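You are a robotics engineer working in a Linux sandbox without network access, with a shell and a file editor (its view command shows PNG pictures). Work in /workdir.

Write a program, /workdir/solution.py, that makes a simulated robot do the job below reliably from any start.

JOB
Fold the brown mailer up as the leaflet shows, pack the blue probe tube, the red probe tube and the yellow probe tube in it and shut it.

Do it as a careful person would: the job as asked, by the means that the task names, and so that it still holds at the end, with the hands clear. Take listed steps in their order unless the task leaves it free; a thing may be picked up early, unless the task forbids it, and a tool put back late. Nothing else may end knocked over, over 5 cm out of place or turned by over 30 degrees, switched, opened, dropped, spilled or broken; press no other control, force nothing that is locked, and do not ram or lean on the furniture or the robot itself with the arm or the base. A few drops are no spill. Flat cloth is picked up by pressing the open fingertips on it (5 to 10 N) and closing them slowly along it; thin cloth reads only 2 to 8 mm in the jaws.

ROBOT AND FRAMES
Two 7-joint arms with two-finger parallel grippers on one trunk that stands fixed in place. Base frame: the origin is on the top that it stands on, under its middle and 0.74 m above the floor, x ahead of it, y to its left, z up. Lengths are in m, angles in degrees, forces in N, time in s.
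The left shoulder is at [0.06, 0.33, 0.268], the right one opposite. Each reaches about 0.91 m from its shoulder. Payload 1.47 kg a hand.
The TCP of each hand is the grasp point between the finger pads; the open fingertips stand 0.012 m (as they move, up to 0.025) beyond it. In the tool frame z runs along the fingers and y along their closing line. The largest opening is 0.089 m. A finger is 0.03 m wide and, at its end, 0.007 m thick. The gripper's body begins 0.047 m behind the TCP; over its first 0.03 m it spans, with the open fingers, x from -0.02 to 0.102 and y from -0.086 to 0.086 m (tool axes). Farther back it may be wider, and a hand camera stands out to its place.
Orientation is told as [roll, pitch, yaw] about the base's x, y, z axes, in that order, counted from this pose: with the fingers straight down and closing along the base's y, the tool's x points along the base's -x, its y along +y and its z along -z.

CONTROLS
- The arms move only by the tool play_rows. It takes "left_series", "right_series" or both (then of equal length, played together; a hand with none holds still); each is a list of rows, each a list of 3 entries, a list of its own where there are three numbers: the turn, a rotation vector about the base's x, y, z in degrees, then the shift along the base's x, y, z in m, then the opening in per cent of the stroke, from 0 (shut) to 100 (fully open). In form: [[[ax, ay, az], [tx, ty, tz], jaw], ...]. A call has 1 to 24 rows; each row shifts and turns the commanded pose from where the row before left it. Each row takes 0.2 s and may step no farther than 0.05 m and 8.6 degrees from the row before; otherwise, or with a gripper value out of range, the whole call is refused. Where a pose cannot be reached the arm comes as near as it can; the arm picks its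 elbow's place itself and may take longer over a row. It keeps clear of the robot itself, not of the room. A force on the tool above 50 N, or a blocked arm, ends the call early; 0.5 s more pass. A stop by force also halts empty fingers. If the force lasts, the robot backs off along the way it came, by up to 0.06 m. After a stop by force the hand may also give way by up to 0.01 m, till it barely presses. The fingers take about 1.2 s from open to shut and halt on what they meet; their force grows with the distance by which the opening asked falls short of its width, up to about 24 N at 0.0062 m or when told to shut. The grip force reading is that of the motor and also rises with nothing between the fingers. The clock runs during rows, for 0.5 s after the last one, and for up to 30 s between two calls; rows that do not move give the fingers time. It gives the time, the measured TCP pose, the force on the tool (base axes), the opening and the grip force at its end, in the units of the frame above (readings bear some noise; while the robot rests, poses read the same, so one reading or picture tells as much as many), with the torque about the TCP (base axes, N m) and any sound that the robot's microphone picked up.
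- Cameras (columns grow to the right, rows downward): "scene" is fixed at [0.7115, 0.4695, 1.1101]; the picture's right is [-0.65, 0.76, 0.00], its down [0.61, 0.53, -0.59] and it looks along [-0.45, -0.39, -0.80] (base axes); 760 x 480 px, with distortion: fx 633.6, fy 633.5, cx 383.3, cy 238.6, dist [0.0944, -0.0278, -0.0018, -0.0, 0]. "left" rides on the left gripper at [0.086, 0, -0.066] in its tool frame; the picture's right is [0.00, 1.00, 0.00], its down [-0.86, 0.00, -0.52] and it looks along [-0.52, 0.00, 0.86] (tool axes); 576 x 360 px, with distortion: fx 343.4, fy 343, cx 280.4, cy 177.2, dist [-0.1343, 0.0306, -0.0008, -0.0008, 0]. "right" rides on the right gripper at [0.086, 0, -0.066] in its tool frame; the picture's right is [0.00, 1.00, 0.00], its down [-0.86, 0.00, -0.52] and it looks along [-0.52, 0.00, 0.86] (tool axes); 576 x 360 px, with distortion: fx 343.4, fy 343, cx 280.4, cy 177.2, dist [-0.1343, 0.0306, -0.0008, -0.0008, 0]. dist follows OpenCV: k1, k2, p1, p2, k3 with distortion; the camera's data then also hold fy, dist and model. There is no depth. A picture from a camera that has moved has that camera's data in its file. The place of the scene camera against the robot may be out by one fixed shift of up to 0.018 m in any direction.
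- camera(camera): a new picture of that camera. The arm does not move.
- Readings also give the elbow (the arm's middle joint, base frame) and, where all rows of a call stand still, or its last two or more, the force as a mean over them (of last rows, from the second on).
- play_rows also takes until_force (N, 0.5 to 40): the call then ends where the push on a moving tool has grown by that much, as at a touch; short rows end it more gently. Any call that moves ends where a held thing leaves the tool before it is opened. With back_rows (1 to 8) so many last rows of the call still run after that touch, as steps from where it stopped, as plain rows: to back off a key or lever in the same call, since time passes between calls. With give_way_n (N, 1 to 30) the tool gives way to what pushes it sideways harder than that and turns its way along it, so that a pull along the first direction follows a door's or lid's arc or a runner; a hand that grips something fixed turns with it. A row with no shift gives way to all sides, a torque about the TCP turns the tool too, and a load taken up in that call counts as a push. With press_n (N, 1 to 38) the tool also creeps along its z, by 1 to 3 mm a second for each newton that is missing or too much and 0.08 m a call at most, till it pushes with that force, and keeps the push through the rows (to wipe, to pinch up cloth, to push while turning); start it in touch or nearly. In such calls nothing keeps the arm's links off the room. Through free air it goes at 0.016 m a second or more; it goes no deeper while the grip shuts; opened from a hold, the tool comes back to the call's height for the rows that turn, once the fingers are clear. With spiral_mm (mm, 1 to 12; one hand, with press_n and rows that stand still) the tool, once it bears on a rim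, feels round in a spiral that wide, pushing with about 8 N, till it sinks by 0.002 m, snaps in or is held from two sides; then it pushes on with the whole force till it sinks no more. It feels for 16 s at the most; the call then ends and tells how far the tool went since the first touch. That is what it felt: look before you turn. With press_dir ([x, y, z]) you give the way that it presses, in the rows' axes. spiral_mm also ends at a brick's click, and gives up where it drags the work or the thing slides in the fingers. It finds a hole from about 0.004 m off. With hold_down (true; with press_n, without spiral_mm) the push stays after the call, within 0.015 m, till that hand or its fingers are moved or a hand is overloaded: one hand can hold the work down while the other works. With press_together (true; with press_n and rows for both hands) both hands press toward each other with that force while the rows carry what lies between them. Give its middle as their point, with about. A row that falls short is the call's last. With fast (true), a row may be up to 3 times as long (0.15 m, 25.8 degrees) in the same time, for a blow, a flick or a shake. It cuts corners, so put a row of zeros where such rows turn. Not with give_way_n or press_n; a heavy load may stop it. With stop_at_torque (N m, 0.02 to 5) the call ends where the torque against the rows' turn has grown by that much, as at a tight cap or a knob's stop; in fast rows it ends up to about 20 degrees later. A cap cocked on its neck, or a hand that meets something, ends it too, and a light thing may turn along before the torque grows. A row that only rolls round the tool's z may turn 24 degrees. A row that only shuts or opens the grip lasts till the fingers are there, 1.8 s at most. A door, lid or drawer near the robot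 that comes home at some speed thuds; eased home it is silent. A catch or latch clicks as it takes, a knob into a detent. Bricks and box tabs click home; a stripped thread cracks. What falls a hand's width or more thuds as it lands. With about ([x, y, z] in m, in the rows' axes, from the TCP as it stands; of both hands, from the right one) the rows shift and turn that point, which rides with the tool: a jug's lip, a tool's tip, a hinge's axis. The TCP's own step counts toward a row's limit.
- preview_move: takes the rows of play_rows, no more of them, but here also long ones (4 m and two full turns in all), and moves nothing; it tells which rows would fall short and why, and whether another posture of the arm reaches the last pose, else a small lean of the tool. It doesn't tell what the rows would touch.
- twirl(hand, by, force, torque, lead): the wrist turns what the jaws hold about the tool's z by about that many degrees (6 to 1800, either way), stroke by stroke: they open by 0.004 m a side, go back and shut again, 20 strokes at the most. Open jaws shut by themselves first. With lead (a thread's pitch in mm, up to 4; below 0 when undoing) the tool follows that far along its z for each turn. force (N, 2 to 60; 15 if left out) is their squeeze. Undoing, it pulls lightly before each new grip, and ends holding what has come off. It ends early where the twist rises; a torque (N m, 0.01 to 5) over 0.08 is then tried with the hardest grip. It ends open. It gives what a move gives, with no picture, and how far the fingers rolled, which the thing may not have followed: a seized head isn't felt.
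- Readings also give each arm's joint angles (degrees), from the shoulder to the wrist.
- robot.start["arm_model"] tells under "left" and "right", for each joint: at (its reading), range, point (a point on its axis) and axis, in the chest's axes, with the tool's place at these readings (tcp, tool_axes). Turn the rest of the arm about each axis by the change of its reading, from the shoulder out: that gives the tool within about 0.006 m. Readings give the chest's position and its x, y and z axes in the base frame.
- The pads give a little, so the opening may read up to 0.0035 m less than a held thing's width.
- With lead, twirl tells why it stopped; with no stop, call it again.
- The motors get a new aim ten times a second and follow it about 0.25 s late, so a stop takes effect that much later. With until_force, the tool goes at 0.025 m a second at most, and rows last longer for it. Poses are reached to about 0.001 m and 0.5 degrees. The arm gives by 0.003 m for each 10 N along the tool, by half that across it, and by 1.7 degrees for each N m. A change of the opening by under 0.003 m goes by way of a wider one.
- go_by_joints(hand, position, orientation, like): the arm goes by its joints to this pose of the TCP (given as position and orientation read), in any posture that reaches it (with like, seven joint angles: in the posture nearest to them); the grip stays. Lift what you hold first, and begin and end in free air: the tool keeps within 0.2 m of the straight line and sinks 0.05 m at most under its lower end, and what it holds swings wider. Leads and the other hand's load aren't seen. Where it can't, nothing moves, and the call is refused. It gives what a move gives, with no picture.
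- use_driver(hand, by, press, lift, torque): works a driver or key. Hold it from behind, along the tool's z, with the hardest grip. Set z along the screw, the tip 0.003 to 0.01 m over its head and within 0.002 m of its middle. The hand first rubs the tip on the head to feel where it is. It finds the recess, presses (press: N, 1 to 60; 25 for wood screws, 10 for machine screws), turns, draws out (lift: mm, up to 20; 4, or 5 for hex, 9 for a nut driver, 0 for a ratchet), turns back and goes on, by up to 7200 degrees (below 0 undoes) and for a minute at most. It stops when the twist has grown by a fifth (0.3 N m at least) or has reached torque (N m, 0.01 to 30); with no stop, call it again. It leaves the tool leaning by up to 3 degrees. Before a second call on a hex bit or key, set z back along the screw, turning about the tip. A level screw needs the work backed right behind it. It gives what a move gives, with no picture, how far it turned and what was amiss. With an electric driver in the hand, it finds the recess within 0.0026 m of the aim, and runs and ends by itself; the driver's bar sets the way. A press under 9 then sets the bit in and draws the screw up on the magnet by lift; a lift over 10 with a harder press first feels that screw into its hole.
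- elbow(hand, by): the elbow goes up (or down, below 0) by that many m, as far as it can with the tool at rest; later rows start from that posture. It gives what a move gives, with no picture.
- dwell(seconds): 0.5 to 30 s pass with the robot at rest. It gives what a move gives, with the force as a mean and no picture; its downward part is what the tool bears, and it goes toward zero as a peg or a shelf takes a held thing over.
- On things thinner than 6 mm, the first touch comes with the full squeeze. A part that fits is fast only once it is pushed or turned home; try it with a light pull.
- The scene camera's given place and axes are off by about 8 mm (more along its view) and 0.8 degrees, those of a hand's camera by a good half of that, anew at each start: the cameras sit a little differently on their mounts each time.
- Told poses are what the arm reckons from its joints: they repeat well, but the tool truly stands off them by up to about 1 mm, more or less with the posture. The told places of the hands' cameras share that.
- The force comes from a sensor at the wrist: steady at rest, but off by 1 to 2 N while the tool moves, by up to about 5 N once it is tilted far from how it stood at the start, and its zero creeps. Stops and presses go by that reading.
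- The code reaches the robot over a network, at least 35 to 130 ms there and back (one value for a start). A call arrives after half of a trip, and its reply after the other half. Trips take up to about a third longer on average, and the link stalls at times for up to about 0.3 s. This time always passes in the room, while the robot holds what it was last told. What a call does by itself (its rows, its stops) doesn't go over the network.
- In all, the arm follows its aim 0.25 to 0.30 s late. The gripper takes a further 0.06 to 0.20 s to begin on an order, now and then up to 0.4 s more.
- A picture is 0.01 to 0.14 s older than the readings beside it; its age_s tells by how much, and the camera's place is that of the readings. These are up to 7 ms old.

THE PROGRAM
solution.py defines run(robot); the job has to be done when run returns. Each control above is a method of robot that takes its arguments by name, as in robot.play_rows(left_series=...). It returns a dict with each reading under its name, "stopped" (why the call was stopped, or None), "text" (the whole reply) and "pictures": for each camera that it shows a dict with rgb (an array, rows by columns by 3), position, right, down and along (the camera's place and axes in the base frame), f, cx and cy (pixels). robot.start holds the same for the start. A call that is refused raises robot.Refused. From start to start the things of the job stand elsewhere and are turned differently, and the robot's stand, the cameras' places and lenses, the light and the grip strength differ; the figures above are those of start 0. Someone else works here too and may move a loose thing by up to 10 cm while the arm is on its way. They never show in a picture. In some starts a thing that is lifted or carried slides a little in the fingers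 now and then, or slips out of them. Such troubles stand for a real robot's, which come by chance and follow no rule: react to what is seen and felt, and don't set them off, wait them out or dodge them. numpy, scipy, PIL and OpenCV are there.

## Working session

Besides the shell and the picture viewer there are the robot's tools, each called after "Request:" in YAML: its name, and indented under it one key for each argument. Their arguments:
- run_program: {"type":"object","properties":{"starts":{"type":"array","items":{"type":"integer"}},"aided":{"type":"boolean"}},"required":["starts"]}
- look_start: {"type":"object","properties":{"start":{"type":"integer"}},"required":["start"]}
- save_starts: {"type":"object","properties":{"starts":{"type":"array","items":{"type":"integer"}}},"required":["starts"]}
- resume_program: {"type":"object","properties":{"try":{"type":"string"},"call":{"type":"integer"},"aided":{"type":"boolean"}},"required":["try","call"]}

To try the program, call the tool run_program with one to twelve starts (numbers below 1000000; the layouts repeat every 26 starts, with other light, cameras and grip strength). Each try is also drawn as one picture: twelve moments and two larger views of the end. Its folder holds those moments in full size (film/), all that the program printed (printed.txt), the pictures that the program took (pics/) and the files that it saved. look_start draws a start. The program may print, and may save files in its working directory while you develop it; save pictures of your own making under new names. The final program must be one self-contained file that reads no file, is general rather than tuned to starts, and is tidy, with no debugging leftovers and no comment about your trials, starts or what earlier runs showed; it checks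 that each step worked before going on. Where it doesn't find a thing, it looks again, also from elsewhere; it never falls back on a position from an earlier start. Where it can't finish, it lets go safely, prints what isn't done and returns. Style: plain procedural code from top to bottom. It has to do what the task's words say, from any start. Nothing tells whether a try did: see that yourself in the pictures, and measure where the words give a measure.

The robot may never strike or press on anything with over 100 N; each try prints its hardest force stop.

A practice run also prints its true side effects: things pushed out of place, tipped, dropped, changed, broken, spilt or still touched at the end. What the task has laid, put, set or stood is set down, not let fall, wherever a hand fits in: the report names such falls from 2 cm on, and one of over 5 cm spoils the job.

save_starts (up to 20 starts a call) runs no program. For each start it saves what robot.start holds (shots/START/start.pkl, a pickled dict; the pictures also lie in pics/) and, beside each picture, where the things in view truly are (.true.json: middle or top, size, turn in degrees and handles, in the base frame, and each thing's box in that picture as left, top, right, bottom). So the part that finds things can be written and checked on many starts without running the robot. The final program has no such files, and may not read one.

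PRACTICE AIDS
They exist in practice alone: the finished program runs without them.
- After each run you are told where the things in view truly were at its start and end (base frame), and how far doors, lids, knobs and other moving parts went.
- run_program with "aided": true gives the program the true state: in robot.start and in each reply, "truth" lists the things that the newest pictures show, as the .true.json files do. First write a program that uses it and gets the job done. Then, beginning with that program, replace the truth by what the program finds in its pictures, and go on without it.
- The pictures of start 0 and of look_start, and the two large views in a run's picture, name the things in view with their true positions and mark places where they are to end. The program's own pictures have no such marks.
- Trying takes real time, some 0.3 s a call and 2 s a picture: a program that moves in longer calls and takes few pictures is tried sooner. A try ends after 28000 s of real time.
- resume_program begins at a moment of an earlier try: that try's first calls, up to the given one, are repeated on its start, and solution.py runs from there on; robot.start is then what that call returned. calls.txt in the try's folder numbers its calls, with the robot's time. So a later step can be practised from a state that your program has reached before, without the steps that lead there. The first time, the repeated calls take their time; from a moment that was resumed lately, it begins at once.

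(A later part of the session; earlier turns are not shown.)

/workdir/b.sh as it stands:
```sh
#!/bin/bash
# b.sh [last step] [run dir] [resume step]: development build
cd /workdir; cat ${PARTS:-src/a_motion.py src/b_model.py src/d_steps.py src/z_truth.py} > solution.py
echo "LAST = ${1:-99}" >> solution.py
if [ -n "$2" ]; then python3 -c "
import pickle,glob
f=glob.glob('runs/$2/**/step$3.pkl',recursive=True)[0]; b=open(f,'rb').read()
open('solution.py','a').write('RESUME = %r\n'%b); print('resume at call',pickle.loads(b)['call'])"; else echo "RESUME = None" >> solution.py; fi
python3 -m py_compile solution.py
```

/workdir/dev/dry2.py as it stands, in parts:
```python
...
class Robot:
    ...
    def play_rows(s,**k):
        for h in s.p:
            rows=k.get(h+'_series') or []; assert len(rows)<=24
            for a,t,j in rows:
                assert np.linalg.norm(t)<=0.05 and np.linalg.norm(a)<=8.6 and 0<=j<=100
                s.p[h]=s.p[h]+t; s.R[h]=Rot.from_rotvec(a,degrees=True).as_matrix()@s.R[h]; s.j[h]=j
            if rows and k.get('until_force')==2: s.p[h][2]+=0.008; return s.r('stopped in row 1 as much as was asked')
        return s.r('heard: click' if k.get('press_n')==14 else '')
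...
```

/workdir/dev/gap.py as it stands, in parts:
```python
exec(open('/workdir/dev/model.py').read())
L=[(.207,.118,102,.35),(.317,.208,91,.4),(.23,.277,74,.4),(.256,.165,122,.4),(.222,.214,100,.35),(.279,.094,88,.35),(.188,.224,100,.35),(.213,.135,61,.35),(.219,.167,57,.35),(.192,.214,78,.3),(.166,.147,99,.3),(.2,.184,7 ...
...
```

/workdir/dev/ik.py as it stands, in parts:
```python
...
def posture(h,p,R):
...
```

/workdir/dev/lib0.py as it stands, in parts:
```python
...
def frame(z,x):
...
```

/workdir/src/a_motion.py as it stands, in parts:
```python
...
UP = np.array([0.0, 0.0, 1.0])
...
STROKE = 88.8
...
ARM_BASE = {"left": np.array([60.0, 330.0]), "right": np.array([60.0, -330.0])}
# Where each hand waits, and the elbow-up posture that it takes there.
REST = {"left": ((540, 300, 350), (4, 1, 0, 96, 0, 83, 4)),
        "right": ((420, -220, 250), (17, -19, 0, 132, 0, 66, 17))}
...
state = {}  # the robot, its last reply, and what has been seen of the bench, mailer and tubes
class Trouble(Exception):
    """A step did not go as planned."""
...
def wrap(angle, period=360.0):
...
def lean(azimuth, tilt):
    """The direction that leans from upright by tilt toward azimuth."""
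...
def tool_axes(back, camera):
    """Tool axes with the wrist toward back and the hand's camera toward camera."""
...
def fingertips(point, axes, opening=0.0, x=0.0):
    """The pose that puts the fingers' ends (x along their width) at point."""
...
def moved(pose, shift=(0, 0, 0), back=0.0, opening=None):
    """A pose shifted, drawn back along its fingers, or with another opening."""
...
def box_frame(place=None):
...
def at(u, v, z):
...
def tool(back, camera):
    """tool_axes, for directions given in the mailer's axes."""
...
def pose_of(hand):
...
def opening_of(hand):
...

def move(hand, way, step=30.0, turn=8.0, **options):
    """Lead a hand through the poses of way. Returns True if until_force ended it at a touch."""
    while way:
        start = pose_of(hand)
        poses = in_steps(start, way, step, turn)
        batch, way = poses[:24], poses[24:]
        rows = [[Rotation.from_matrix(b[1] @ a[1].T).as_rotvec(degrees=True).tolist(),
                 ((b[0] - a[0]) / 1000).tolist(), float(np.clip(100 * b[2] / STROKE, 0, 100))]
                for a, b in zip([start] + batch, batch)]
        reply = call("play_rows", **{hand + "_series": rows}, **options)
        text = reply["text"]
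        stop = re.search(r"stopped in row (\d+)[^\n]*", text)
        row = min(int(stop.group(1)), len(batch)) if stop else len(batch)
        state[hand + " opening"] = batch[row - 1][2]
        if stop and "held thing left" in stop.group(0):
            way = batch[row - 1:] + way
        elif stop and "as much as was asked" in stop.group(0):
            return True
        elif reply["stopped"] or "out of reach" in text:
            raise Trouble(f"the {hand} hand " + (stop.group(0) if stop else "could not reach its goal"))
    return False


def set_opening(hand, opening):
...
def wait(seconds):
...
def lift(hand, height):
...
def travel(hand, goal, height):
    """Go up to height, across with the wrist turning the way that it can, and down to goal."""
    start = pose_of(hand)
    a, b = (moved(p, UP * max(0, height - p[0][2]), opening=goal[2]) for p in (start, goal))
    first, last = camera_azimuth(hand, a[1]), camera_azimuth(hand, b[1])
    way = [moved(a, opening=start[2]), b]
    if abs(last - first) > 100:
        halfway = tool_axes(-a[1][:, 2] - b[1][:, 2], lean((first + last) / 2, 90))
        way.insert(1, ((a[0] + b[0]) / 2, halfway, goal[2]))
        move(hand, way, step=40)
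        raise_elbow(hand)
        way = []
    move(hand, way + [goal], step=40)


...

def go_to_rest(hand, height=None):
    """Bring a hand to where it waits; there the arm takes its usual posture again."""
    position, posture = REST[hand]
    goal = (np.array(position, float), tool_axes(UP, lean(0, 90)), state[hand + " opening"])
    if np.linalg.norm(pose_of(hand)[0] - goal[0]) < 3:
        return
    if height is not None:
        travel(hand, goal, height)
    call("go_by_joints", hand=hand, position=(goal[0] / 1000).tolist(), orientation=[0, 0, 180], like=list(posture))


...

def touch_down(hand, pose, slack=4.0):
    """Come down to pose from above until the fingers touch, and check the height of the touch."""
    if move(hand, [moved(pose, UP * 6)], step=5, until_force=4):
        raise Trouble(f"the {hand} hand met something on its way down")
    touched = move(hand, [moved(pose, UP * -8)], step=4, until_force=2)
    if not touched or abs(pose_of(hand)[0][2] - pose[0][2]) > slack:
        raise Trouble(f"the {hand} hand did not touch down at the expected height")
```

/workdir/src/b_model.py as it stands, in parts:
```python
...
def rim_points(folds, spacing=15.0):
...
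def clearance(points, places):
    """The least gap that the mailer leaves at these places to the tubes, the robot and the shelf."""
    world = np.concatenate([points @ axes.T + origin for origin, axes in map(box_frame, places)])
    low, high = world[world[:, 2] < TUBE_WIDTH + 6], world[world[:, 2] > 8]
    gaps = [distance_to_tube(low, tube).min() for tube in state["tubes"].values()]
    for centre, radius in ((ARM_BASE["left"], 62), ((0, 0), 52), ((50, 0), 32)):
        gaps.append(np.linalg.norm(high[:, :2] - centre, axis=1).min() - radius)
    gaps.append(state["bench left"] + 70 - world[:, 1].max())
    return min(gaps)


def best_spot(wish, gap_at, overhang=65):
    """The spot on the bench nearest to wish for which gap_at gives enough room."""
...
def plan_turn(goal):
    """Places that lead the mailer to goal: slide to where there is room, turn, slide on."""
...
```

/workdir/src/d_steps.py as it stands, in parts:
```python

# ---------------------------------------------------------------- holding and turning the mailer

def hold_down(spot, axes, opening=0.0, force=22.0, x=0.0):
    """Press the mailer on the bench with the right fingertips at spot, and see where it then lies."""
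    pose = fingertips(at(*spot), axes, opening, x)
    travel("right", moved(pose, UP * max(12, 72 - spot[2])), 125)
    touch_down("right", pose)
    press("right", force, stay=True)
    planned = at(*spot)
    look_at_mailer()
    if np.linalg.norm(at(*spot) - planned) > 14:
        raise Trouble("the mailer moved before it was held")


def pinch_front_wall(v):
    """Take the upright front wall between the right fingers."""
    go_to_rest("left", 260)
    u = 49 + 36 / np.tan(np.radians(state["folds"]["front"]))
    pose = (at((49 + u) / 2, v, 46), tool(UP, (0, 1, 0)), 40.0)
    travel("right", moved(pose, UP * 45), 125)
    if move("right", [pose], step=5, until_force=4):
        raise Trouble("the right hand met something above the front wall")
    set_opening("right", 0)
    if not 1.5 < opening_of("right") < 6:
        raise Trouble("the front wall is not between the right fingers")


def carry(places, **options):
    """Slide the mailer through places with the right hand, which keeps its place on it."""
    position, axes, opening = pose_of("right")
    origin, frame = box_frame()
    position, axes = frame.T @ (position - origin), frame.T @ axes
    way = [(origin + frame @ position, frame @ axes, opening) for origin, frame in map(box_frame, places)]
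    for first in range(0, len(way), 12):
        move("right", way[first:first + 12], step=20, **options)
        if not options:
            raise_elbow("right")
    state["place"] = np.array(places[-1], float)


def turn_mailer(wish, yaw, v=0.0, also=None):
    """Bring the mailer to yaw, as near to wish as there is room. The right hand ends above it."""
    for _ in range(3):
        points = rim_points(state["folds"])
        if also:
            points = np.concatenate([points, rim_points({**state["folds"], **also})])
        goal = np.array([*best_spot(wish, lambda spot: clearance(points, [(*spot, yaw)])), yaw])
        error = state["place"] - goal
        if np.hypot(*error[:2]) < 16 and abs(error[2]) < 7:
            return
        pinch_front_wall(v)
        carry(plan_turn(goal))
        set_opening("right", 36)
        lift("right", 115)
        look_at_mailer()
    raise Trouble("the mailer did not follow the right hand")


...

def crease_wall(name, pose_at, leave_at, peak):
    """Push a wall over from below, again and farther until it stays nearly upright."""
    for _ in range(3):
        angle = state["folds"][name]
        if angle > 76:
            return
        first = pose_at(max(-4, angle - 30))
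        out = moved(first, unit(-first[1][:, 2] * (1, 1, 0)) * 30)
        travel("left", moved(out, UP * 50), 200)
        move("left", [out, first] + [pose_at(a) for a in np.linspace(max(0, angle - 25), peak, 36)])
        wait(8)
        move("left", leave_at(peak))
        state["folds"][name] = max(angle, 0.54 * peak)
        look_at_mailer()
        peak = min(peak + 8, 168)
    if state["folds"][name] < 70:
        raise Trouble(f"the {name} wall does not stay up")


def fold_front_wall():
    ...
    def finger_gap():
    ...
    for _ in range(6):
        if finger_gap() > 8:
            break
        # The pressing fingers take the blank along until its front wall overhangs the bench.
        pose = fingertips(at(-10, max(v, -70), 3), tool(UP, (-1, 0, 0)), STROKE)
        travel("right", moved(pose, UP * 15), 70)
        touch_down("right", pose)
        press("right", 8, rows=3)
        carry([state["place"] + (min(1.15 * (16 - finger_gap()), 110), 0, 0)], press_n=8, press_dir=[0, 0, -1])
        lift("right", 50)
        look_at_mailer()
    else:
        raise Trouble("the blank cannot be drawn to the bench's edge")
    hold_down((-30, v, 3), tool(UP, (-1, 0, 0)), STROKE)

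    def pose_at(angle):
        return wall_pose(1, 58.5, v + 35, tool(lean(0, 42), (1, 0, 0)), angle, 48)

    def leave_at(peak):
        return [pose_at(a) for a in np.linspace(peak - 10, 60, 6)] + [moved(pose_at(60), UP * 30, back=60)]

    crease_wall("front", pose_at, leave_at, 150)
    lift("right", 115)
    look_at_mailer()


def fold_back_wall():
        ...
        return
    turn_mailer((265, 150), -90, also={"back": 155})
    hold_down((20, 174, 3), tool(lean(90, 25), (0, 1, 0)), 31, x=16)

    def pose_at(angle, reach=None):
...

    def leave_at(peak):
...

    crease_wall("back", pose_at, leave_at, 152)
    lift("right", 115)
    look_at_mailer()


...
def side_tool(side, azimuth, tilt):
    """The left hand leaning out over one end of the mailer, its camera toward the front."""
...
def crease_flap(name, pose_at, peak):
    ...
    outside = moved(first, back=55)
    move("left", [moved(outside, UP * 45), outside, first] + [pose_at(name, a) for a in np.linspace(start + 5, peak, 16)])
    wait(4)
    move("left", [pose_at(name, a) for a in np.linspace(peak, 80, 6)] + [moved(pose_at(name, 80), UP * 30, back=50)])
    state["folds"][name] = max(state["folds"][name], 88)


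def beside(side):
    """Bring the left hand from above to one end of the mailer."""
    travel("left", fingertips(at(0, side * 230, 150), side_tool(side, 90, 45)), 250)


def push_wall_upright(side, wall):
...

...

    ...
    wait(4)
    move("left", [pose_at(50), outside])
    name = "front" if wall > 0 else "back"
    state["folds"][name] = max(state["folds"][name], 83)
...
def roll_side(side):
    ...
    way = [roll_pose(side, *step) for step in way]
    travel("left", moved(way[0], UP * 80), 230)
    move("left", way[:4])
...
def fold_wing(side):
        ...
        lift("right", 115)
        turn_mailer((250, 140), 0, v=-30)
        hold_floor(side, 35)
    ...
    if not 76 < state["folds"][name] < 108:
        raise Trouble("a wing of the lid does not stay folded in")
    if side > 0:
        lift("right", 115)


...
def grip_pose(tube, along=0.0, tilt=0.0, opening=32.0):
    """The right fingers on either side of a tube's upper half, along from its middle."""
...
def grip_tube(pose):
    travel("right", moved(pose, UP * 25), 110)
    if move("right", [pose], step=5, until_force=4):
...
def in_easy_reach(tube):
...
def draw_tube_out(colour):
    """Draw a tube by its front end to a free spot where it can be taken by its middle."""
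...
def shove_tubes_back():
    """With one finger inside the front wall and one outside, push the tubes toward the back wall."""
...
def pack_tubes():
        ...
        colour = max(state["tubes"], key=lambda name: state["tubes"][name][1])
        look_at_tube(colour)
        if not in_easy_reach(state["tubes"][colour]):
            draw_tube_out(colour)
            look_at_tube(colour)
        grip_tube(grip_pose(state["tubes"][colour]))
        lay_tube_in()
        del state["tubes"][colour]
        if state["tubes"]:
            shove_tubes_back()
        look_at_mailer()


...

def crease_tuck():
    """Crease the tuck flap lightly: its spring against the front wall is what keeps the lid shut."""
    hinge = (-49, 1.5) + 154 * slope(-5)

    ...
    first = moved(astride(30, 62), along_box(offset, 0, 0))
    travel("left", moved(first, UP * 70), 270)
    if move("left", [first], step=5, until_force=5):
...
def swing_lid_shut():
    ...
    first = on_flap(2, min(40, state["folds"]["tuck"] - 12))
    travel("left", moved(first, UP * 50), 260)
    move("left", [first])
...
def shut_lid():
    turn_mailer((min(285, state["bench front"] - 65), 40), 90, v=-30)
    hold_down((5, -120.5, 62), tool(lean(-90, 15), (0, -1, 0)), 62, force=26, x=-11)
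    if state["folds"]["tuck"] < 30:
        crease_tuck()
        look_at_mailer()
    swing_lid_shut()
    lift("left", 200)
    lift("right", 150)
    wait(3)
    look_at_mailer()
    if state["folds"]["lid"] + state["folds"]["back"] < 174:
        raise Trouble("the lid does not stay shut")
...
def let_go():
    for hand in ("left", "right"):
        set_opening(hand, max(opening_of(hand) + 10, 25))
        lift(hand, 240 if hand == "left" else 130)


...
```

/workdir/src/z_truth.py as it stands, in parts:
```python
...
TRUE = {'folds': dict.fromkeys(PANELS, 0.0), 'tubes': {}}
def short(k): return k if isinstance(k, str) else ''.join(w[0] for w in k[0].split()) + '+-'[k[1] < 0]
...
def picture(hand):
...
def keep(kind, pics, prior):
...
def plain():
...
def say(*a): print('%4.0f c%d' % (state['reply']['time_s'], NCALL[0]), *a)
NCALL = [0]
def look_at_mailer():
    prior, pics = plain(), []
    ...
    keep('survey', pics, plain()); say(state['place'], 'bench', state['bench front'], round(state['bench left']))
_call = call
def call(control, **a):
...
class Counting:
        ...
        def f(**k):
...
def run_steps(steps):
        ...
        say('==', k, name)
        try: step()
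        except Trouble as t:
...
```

View /workdir/v/a.jpg

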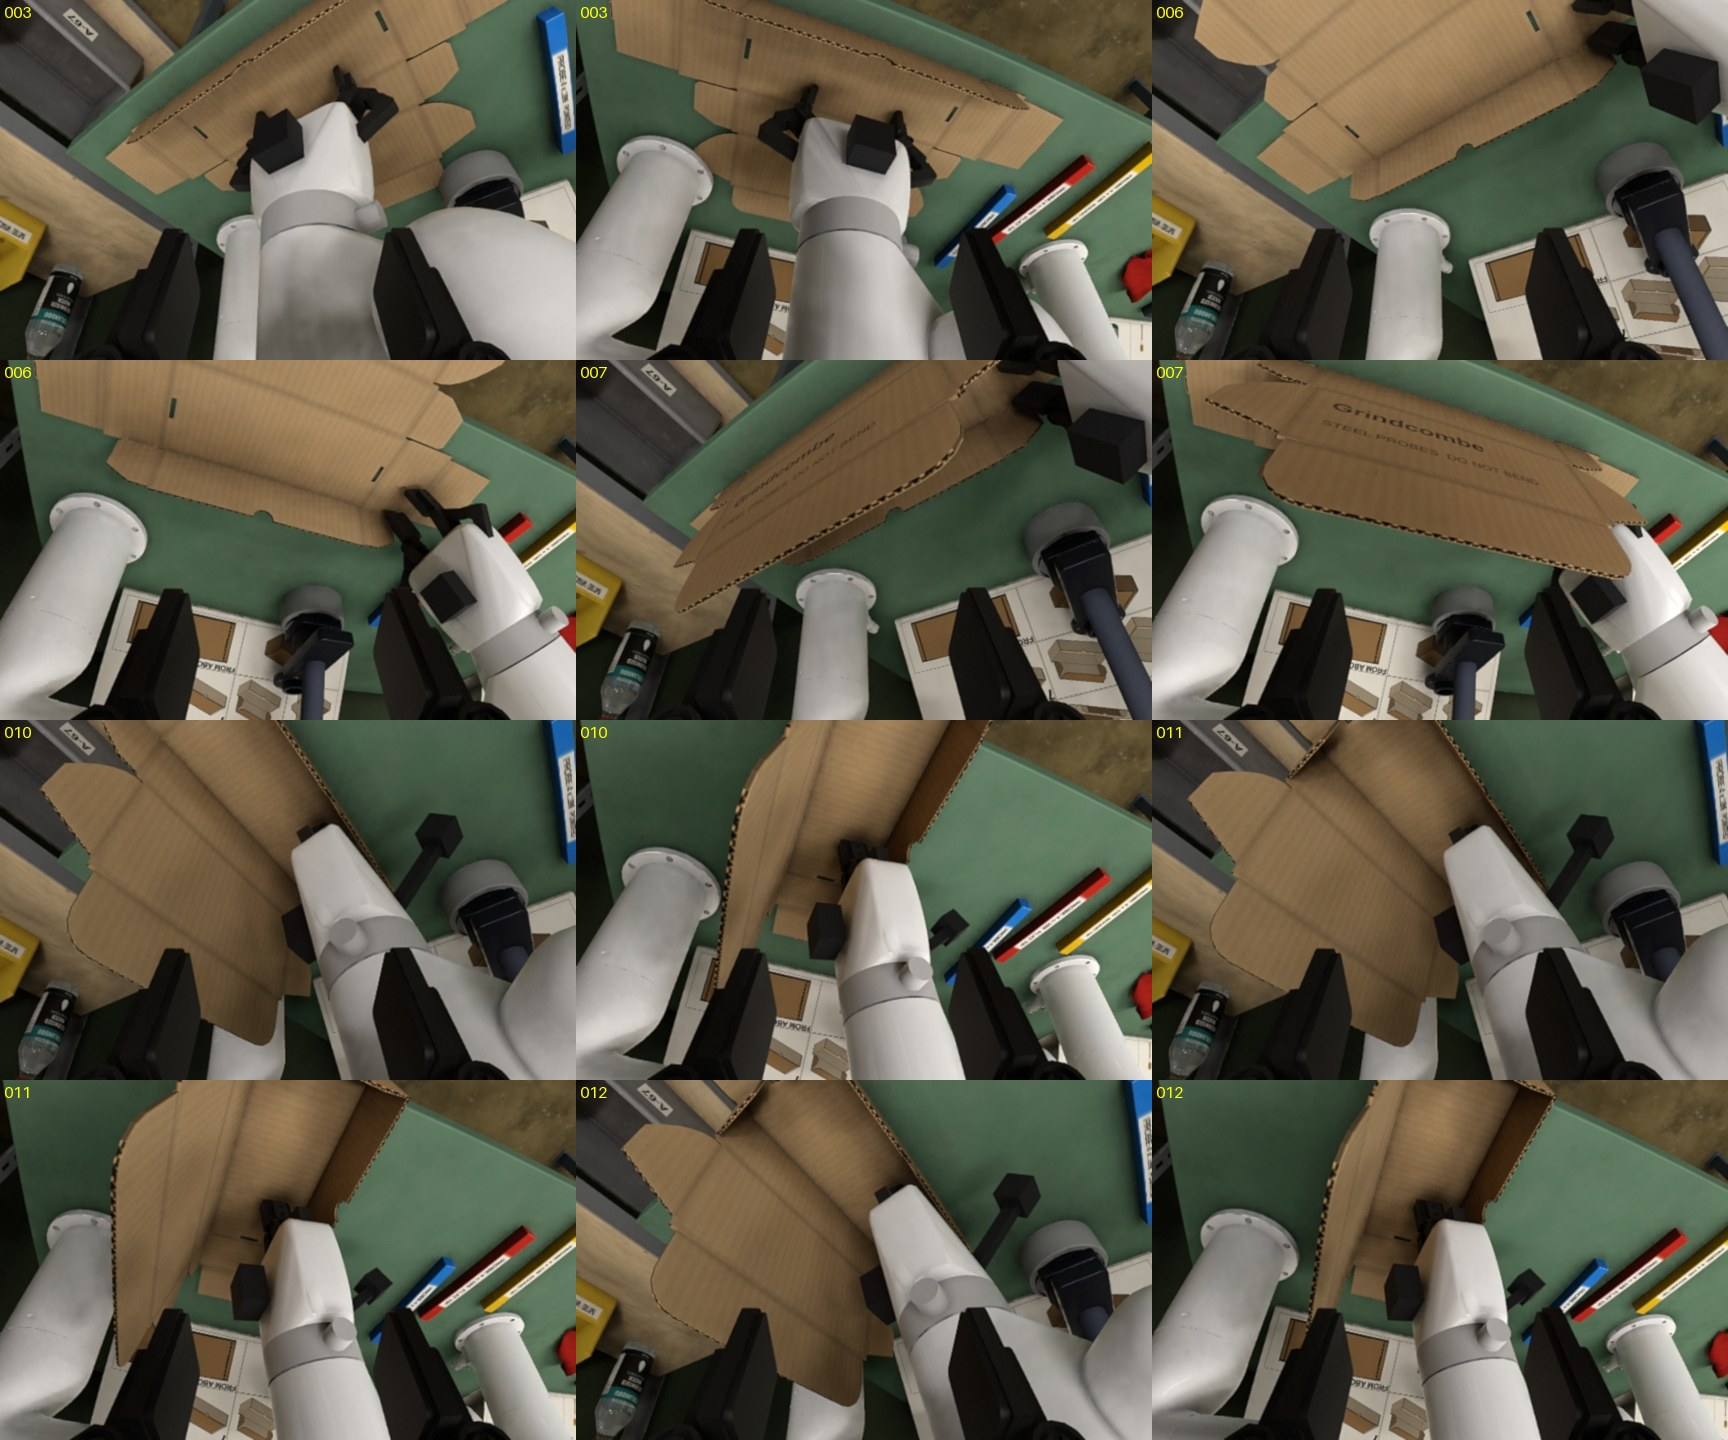

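```bash
cd /workdir; for d in runs/042_* runs/041_* runs/040_start2 runs/040_start10; do echo $d $(stat -c %y $d/solution.py | cut -c12-19) $(ls -l --time-style=+%T $d/pics/*.png | awk '{print $6}' | sort | sed -n '1p;$p') $(stat -c %y $d/film.png | cut -c12-19) $(ls $d/pics/*.png | wc -l) $(ls -l --time-style=+%T $d/*.pkl 2>/dev/null| awk '{print $6}' | sort | sed -n '1p;$p'); done; ls -l --time-style=+%T runs/042_start5/pics/*.png | awk '{print $6,$7}' | sed 's/runs.*pics.//' | tr '\n' ' '
```

```text
runs/042_start2 02:05:08 00:00:00 00:00:00 00:00:00 37 02:05:09 02:15:06
runs/042_start21 02:05:09 00:00:00 00:00:00 00:00:00 10 02:05:10 02:05:44
runs/042_start5 02:05:08 00:00:00 00:00:00 00:00:00 49 02:05:09 02:22:36
runs/041_start2 01:52:30 00:00:00 00:00:00 00:00:00 31 01:52:32 02:02:00
runs/041_start21 01:52:30 00:00:00 00:00:00 00:00:00 28 01:52:32 02:00:56
runs/041_start5 01:52:30 00:00:00 00:00:00 00:00:00 13 01:52:32 01:53:56
runs/040_start2 01:12:31 00:00:00 00:00:00 00:00:00 10
runs/040_start10 01:11:52 00:00:00 00:00:00 00:00:00 10
00:00:00 000_left.png 00:00:00 000_right.png 00:00:00 000_scene.png 00:00:00 002_right.png 00:00:00 005_scene.png 00:00:00 007_left.png 00:00:00 010_left.png 00:00:00 024_left.png 00:00:00 026_left.png 00:00:00 027_scene.png 00:00:00 038_left.png 00:00:00 040_left.png 00:00:00 041_scene.png 00:00:00 044_left.png 00:00:00 047_left.png 00:00:00 048_scene.png 00:00:00 067_left.png 00:00:00 069_left.png 00:00:00 070_scene.png 00:00:00 077_left.png 00:00:00 080_left.png 00:00:00 081_scene.png 00:00:00 091_left.png 00:00:00 094_left.png 00:00:00 095_scene.png 00:00:00 099_left.png 00:00:00 101_left.png 00:00:00 102_scene.png 00:00:00 117_left.png 00:00:00 119_left.png 00:00:00 120_scene.png 00:00:00 127_left.png 00:00:00 129_left.png 00:00:00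 130_scene.png 00:00:00 145_left.png 00:00:00 147_left.png 00:00:00 148_scene.png 00:00:00 162_left.png 00:00:00 164_left.png 00:00:00 165_scene.png 00:00:00 183_left.png 00:00:00 185_left.png 00:00:00 186_scene.png 00:00:00 189_left.png 00:00:00 191_left.png 00:00:00 192_scene.png 00:00:00 208_scene.png 00:00:00 209_left.png 00:00:00 210_right.png 
```

```bash
cd /workdir; for d in runs/040_*; do echo $d $(stat -c %y $d/solution.py | cut -c12-19) $(stat -c %y $d/printed.txt | cut -c12-19); done; ls -l --time-style=+%T runs/042_start5/*.pkl | awk '{print $6,$7}' | sort | sed 's/runs.*5.//;s/.pkl//' | tr '\n' ' '; echo;  ls -l --time-style=+%T runs/042_start2/*.pkl | awk '{print $6,$7}' | sort | sed 's/runs.*t2.//;s/.pkl//' | tr '\n' ' '; echo; awk '{d=$2-t; t=$2; s[$4]+=d; n[$4]++} END{for(k in s) print k,n[k],s[k]}' runs/042_start5/calls.txt; nproc; uptime
```

```text
runs/040_start10 01:11:52 01:13:01
runs/040_start11 01:12:30 01:13:46
runs/040_start15 01:11:51 01:12:58
runs/040_start17 01:11:52 01:13:04
runs/040_start2 01:12:31 01:13:45
runs/040_start21 01:11:52 01:13:06
02:05:09 step0 02:05:43 look001 02:05:43 step1 02:06:45 look002 02:08:32 look003 02:08:50 look004 02:08:50 step2 02:10:35 02:11:12 look006 02:13:07 look007 02:13:26 look008 02:13:26 step3 02:14:41 look009 02:15:28 look010 02:18:03 look011 02:20:16 look012 02:22:20 look013 02:22:36 look014 02:22:36 step4 
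02:05:09 step0 02:05:42 look001 02:05:42 step1 02:06:39 look002 02:07:17 look003 02:07:58 look004 02:10:00 look005 02:10:18 look006 02:10:18 step2 02:12:03 look007 02:12:46 look008 02:14:50 look009 02:15:06 look010 02:15:06 step3 
camera 46 3
go_by_joints 6 12.2
dwell 6 35.2
elbow 12 11.1
play_rows 111 261.5
2
 02:26:19 up  7:25,  0 users,  load average: 0.11, 0.04, 0.01
```

```bash
cd /workdir; python3 - <<'E'
import re
def sub(f,*pairs):
    s=open(f).read()
    for a,b in zip(pairs[::2],pairs[1::2]):
        assert a in s,(f,a); s=s.replace(a,b)
    open(f,'w').write(s)
exec(open('dev/model.py').read())
q=posture('left',np.array([.51,.22,.33]),frame(-Z,[1,0,0]))[0]; print(q)
sub('src/a_motion.py','((540, 300, 350), (4, 1, 0, 96, 0, 83, 4))','((510, 220, 330), (%d, %d, 0, %d, 0, %d, %d))'%tuple(np.round(q[[0,1,3,5,6]])),
'step=30.0, turn=8.0','step=30.0, turn=8.4','move(hand, way, step=40)','move(hand, way, step=48)','move(hand, way + [goal], step=40)','move(hand, way + [goal], step=48)',
'''    if move(hand, [moved(pose, UP * 6)], step=5, until_force=4):
        raise Trouble(f"the {hand} hand met something on its way down")
    touched = move(hand, [moved(pose, UP * -8)], step=4, until_force=2)
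''','''    touched = move(hand, [moved(pose, UP * -8)], step=5, until_force=3)
''','def touch_down(hand, pose, slack=4.0)','def touch_down(hand, pose, slack=5.0)',
'''    if height is not None:
        travel(hand, goal, height)
''','''    if height is not None:
        lift(hand, height)
''','def go_to_rest(hand, height=None):','def go_to_rest(hand):','''    if height is not None:
        lift(hand, height)
''','''    lift(hand, 220)
''')
sub('src/b_model.py','(ARM_BASE["left"], 62)','(ARM_BASE["left"], 86)')
s=open('src/d_steps.py').read()
s=s.replace('go_to_rest("left", 260)','go_to_rest("left")')
a=s.index('def turn_mailer'); b=s.index('# ------',a)
s=s[:a]+'''def turn_mailer(wish, yaw, v=0.0, also=None):
    """Bring the mailer to yaw, as near to wish as there is room; also names folds to leave room for."""
    points = rim_points(state["folds"])
    if also:
        points = np.concatenate([points, rim_points({**state["folds"], **also})])
    goal = np.array([*best_spot(wish, lambda spot: clearance(points, [(*spot, yaw)])), yaw])
    error = state["place"] - goal
    if np.hypot(*error[:2]) > 20 or abs(error[2]) > 8:
        pinch_front_wall(v)
        carry(plan_turn(goal))
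        pose = moved(pose_of("right"), opening=36)
        move("right", [pose] * 3 + [moved(pose, UP * 65)])


'''+s[b:]
open('src/d_steps.py','w').write(s)
sub('src/d_steps.py','''    for first in range(0, len(way), 12):
        move("right", way[first:first + 12], step=20, **options)
        if not options:
''','''    for first in range(0, len(way), 14):
        move("right", way[first:first + 14], step=22, **options)
        if not options and first + 17 < len(way):
''',
'''    travel("right", moved(pose, UP * max(12, 72 - spot[2])), 125)
''','''    walls_up = state["folds"]["front"] > 20
    travel("right", moved(pose, UP * max(12, 68 * walls_up - spot[2])), 110 if walls_up else 60)
''','''travel("right", moved(pose, UP * 45), 125)''','''travel("right", moved(pose, UP * 42), 105)''',
'''    pose = (at((49 + u) / 2, v, 46), tool(UP, (0, 1, 0)), 40.0)
''','''    pose = (at((49 + u) / 2, v, 46), tool(UP, (0, 1, 0)), 36.0)
''',
'np.linspace(max(0, angle - 25), peak, 36)','np.linspace(max(0, angle - 25), peak, rows)','def crease_wall(name, pose_at, leave_at, peak):','def crease_wall(name, pose_at, leave_at, peak, rows):',
'travel("left", moved(out, UP * 50), 200)\n        move("left", [out, first]','travel("left", moved(out, UP * 50), 0)\n        move("left", [out, first]',
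'''    crease_wall("front", pose_at, leave_at, 150)
    lift("right", 115)
    look_at_mailer()
''','''    crease_wall("front", pose_at, leave_at, 156, 20)
''','''    crease_wall("back", pose_at, leave_at, 152)
    lift("right", 115)
    look_at_mailer()
''','''    crease_wall("back", pose_at, leave_at, 152, 30)
''','wait(8)','wait(4 if name == "front" else 7)','also={"back": 155}','also={"back": 143}',
'min(1.15 * (16 - finger_gap()), 110)','min(1.5 * (15 - finger_gap()), 130)',
'''        lift("right", 50)
''','''        lift("right", 35)
''','''travel("left", fingertips(at(0, side * 230, 150), side_tool(side, 90, 45)), 250)''','''travel("left", fingertips(at(0, side * 230, 130), side_tool(side, 90, 45)), 0)''',
'np.linspace(start + 5, peak, 16)])\n    wait(4)','np.linspace(start + 5, peak, 14)])\n    wait(3)','np.linspace(peak, 80, 6)','np.linspace(peak, 80, 5)',
'''    wait(4)
    move("left", [pose_at(50), outside])''','''    wait(1.5)
    move("left", [pose_at(50), outside])''',
'travel("left", moved(way[0], UP * 80), 230)','travel("left", moved(way[0], UP * 50), 0)',
'''    look_at_mailer()
    if side > 0:
        lift("right", 115)
        look_at_mailer()
''','''    look_at_mailer()
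''','''        lift("right", 115)
        turn_mailer((250, 140), 0, v=-30)''','''        turn_mailer((250, 140), 0, v=-30)''','''        raise Trouble("a wing of the lid does not stay folded in")
    if side > 0:
        lift("right", 115)
''','''        raise Trouble("a wing of the lid does not stay folded in")
''','''        if state["tubes"]:
            shove_tubes_back()
        look_at_mailer()
''','''        look_into_mailer()
        if state["tubes"]:
            shove_tubes_back()
            look_into_mailer()
''','''        look_at_tube(colour)
        if not in_easy_reach(state["tubes"][colour]):
            draw_tube_out(colour)
            look_at_tube(colour)
''','''        if not in_easy_reach(state["tubes"][colour]):
            look_at_tube(colour, moved(grip_pose(state["tubes"][colour], 80, 18, 60), UP * 100))
            draw_tube_out(colour)
        look_at_tube(colour, moved(grip_pose(state["tubes"][colour], 45, 0, 60), UP * 105))
''','travel("right", moved(pose, UP * 25), 110)','travel("right", moved(pose, UP * 18), 0)',
'''        crease_tuck()
        look_at_mailer()
''','''        crease_tuck()
        look_along_lid()
''','''    hold_down((5, -120.5, 62), tool(lean(-90, 15), (0, -1, 0)), 62, force=26, x=-11)
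''','''    hold_down((5, -120.5, 62), tool(lean(-90, 15), (0, -1, 0)), 62, force=26, x=-11)
    look_along_lid()
''','''    lift("left", 200)
    lift("right", 150)
    wait(3)
    look_at_mailer()
''','''    lift("left", 200)
    look_along_lid()
    go_to_rest("right")
    look_at_mailer()
''','travel("left", moved(first, UP * 70), 270)','travel("left", moved(first, UP * 45), 250)','travel("left", moved(first, UP * 50), 260)','travel("left", moved(first, UP * 30), 250)',
'''    for hand in ("left", "right"):
        set_opening(hand, max(opening_of(hand) + 10, 25))
        lift(hand, 240 if hand == "left" else 130)
''','''    """Open both hands, draw them back from the work and take them to where they wait."""
    for hand in ("left", "right"):
        pose = moved(pose_of(hand), opening=min(opening_of(hand) + 14, STROKE))
        try:
            move(hand, [pose] * 3 + [moved(pose, back=50)], step=15)
            go_to_rest(hand)
        except Trouble as trouble:
            print("While letting go:", trouble)
''')
s=open('src/z_truth.py').read()
a=s.index('def look_at_mailer'); b=s.index('_call = call')
s=s[:a]+'''def upright(x, y, z, azimuth=0.0, opening=STROKE):
    return np.array([x, y, z], float), tool_axes(UP, lean(azimuth, 90)), opening
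def measure(hand, kind):
    prior = plain(); pics = [(hand, picture(hand))]
    picture('scene')
    keep(kind, pics, prior)
    p = TRUE['place'].copy(); p[2] = state['place'][2] + wrap(p[2] - state['place'][2])
    d = [f'{short(k)}={v:.0f}' for k, v in TRUE['folds'].items() if abs(v - SHOWN.get(k, 0)) > 1.5]
    for k, v in TRUE['folds'].items():
        if abs(v - SHOWN.get(k, 0)) > 1.5: SHOWN[k] = v
    o, M = box_frame(p)
    inb = [f"{k[0]}({u:.0f},{v:.0f},{wrap(t[2]-p[2],180):.0f})" for k, t in TRUE['tubes'].items() for u, v, _ in [(np.r_[t[:2], 0] - o) @ M] if abs(u) < 60 and abs(v) < 100]
    say(*np.round(p).astype(int), 'off', *np.round(p - state['place']).astype(int), *d, *inb, f"TILT {TRUE['tilt']}" if TRUE['tilt'] else '')
    state['place'] = p; state['folds'].update(TRUE['folds'])
def look_at_mailer():
    x, y, _ = state['place']
    travel('left', upright(x + 175, y - 15, 240), 0 if pose_of('left')[0][0] > x + 140 else 150)
    measure('left', 'mailer')
def look_along_lid():
    travel('left', (at(10, 105, 290), tool(lean(0, 15), (0, 1, 0)), 62.0), 270)
    measure('left', 'lid')
def look_into_mailer():
    lift('right', 200)
    move('right', [(at(30, 55, 235), tool(UP, (0, 1, 0)), 66.0)], step=48)
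    measure('right', 'inside')
SHOWN = {}
def look_at_tube(colour, pose):
    prior = plain()
    travel('right', pose, 125)
    keep('tube ' + colour, [('right', picture('right'))], prior)
    state['tubes'][colour] = TRUE['tubes'][colour][:3].copy(); say(colour, *state['tubes'][colour])
def survey():
    go_to_rest('right'); pics = [('right', picture('right'))]
    for hand, views in (('left', ((270, 30, 250, -90), (420, 110, 220, 0), (440, 240, 260, 0))), ('right', ((400, 10, 250, 0), (290, 50, 210, -90), (240, -20, 280, -90)))):
        for view in views:
            move(hand, [upright(*view)], step=48); pics.append((hand, picture(hand)))
        if hand == 'left': go_to_rest(hand)
    go_to_rest('right')
    picture('scene'); state['place'] = TRUE['place'].copy()
    def ground(c):
        a = cv2.GaussianBlur(c['rgb'], (0, 0), 1).astype(float)
        v, u = np.nonzero((a[..., 1] > 1.15 * a[..., 0]) & (a[..., 1] > 50) & (a[..., 1] > a[..., 2]))
        n = cv2.undistortPoints(np.c_[u, v].astype(float)[:, None], np.array([[c['f'], 0, c['cx']], [0, c['fy'], c['cy']], [0, 0, 1]]), np.array(c['dist'], float))[:, 0]
        d = n[:, :1] * c['right'] + n[:, 1:] * c['down'] + c['along']
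        return (c['position'] - d * (c['position'][2] / d[:, 2:])) * 1000
    state['bench front'] = round(np.percentile(ground(pics[1][1])[:, 0], 99.7) / 50) * 50 - 2
    state['bench left'] = np.percentile(ground(pics[3][1])[:, 1], 99.7)
    state['tubes'] = {k: v[:3].copy() for k, v in TRUE['tubes'].items()}
    keep('survey', pics, plain()); say(state['place'], 'bench', state['bench front'], round(state['bench left']))
_lay = lay_tube_in
def lay_tube_in():
    keep('held', [('right', picture('right'))], plain()); _lay()
'''+s[b:]
a=s.index('        try: step()')
s=s[:a]+'''        for attempt in range(2):
            try:
                if attempt: look_at_mailer()
                step(); break
            except Trouble as t:
                say('TROUBLE', t, *[f'{f.name}' for f in traceback.extract_tb(t.__traceback__)[1:]])
                r = state['reply']; print(*[l[:160].replace('left', 'L').replace('right', 'R') for l in r['text'].split('\\n') if l.split(':')[0].split('_')[-1] in ('position', 'joint angles') or 'contact' in l or 'reach' in l], sep='; ')
                picture('scene'); picture('left'); picture('right'); let_go()
        else: return
    say('done')
'''
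open('src/z_truth.py','w').write(s)
E
./b.sh; sed -i "s/k.get('until_force')==2:/k.get('until_force')==3 and k.get(h+'_series')[-1][2]!=1200\/88.8:/" dev/dry2.py; python3 dev/dry2.py 21 | cut -c1-200 | grep -v off
```

```text
[ 1.37710968e+01 -3.14078861e+00 -3.37046858e-02  1.03713048e+02
 -1.87866809e-03  7.94279398e+01  1.37377876e+01]
   0 c0 == 0 finding the mailer and the tubes
   0 c17 [200. 184.  74.] bench 298 502
   0 c17 == 1 folding the front wall
   0 c40 == 2 folding the back wall
   0 c62 == 3 folding the first side
   0 c95 heard: click
   0 c99 == 4 folding the second side
   0 c141 heard: click
   0 c147 == 5 folding the first wing
   0 c158 == 6 folding the second wing
   0 c180 == 7 packing the tubes
   0 c183 blue 130.0 -103.0 4.0
   0 c206 red 35.0 -153.0 1.0
   0 c214 red 186.0 -70.0 0.0
   0 c237 yellow 46.0 -198.0 0.0
   0 c245 yellow 186.0 -70.0 0.0
   0 c259 == 8 shutting the lid
   0 c296 heard: click
   0 c307 done
2.08321213722229
```

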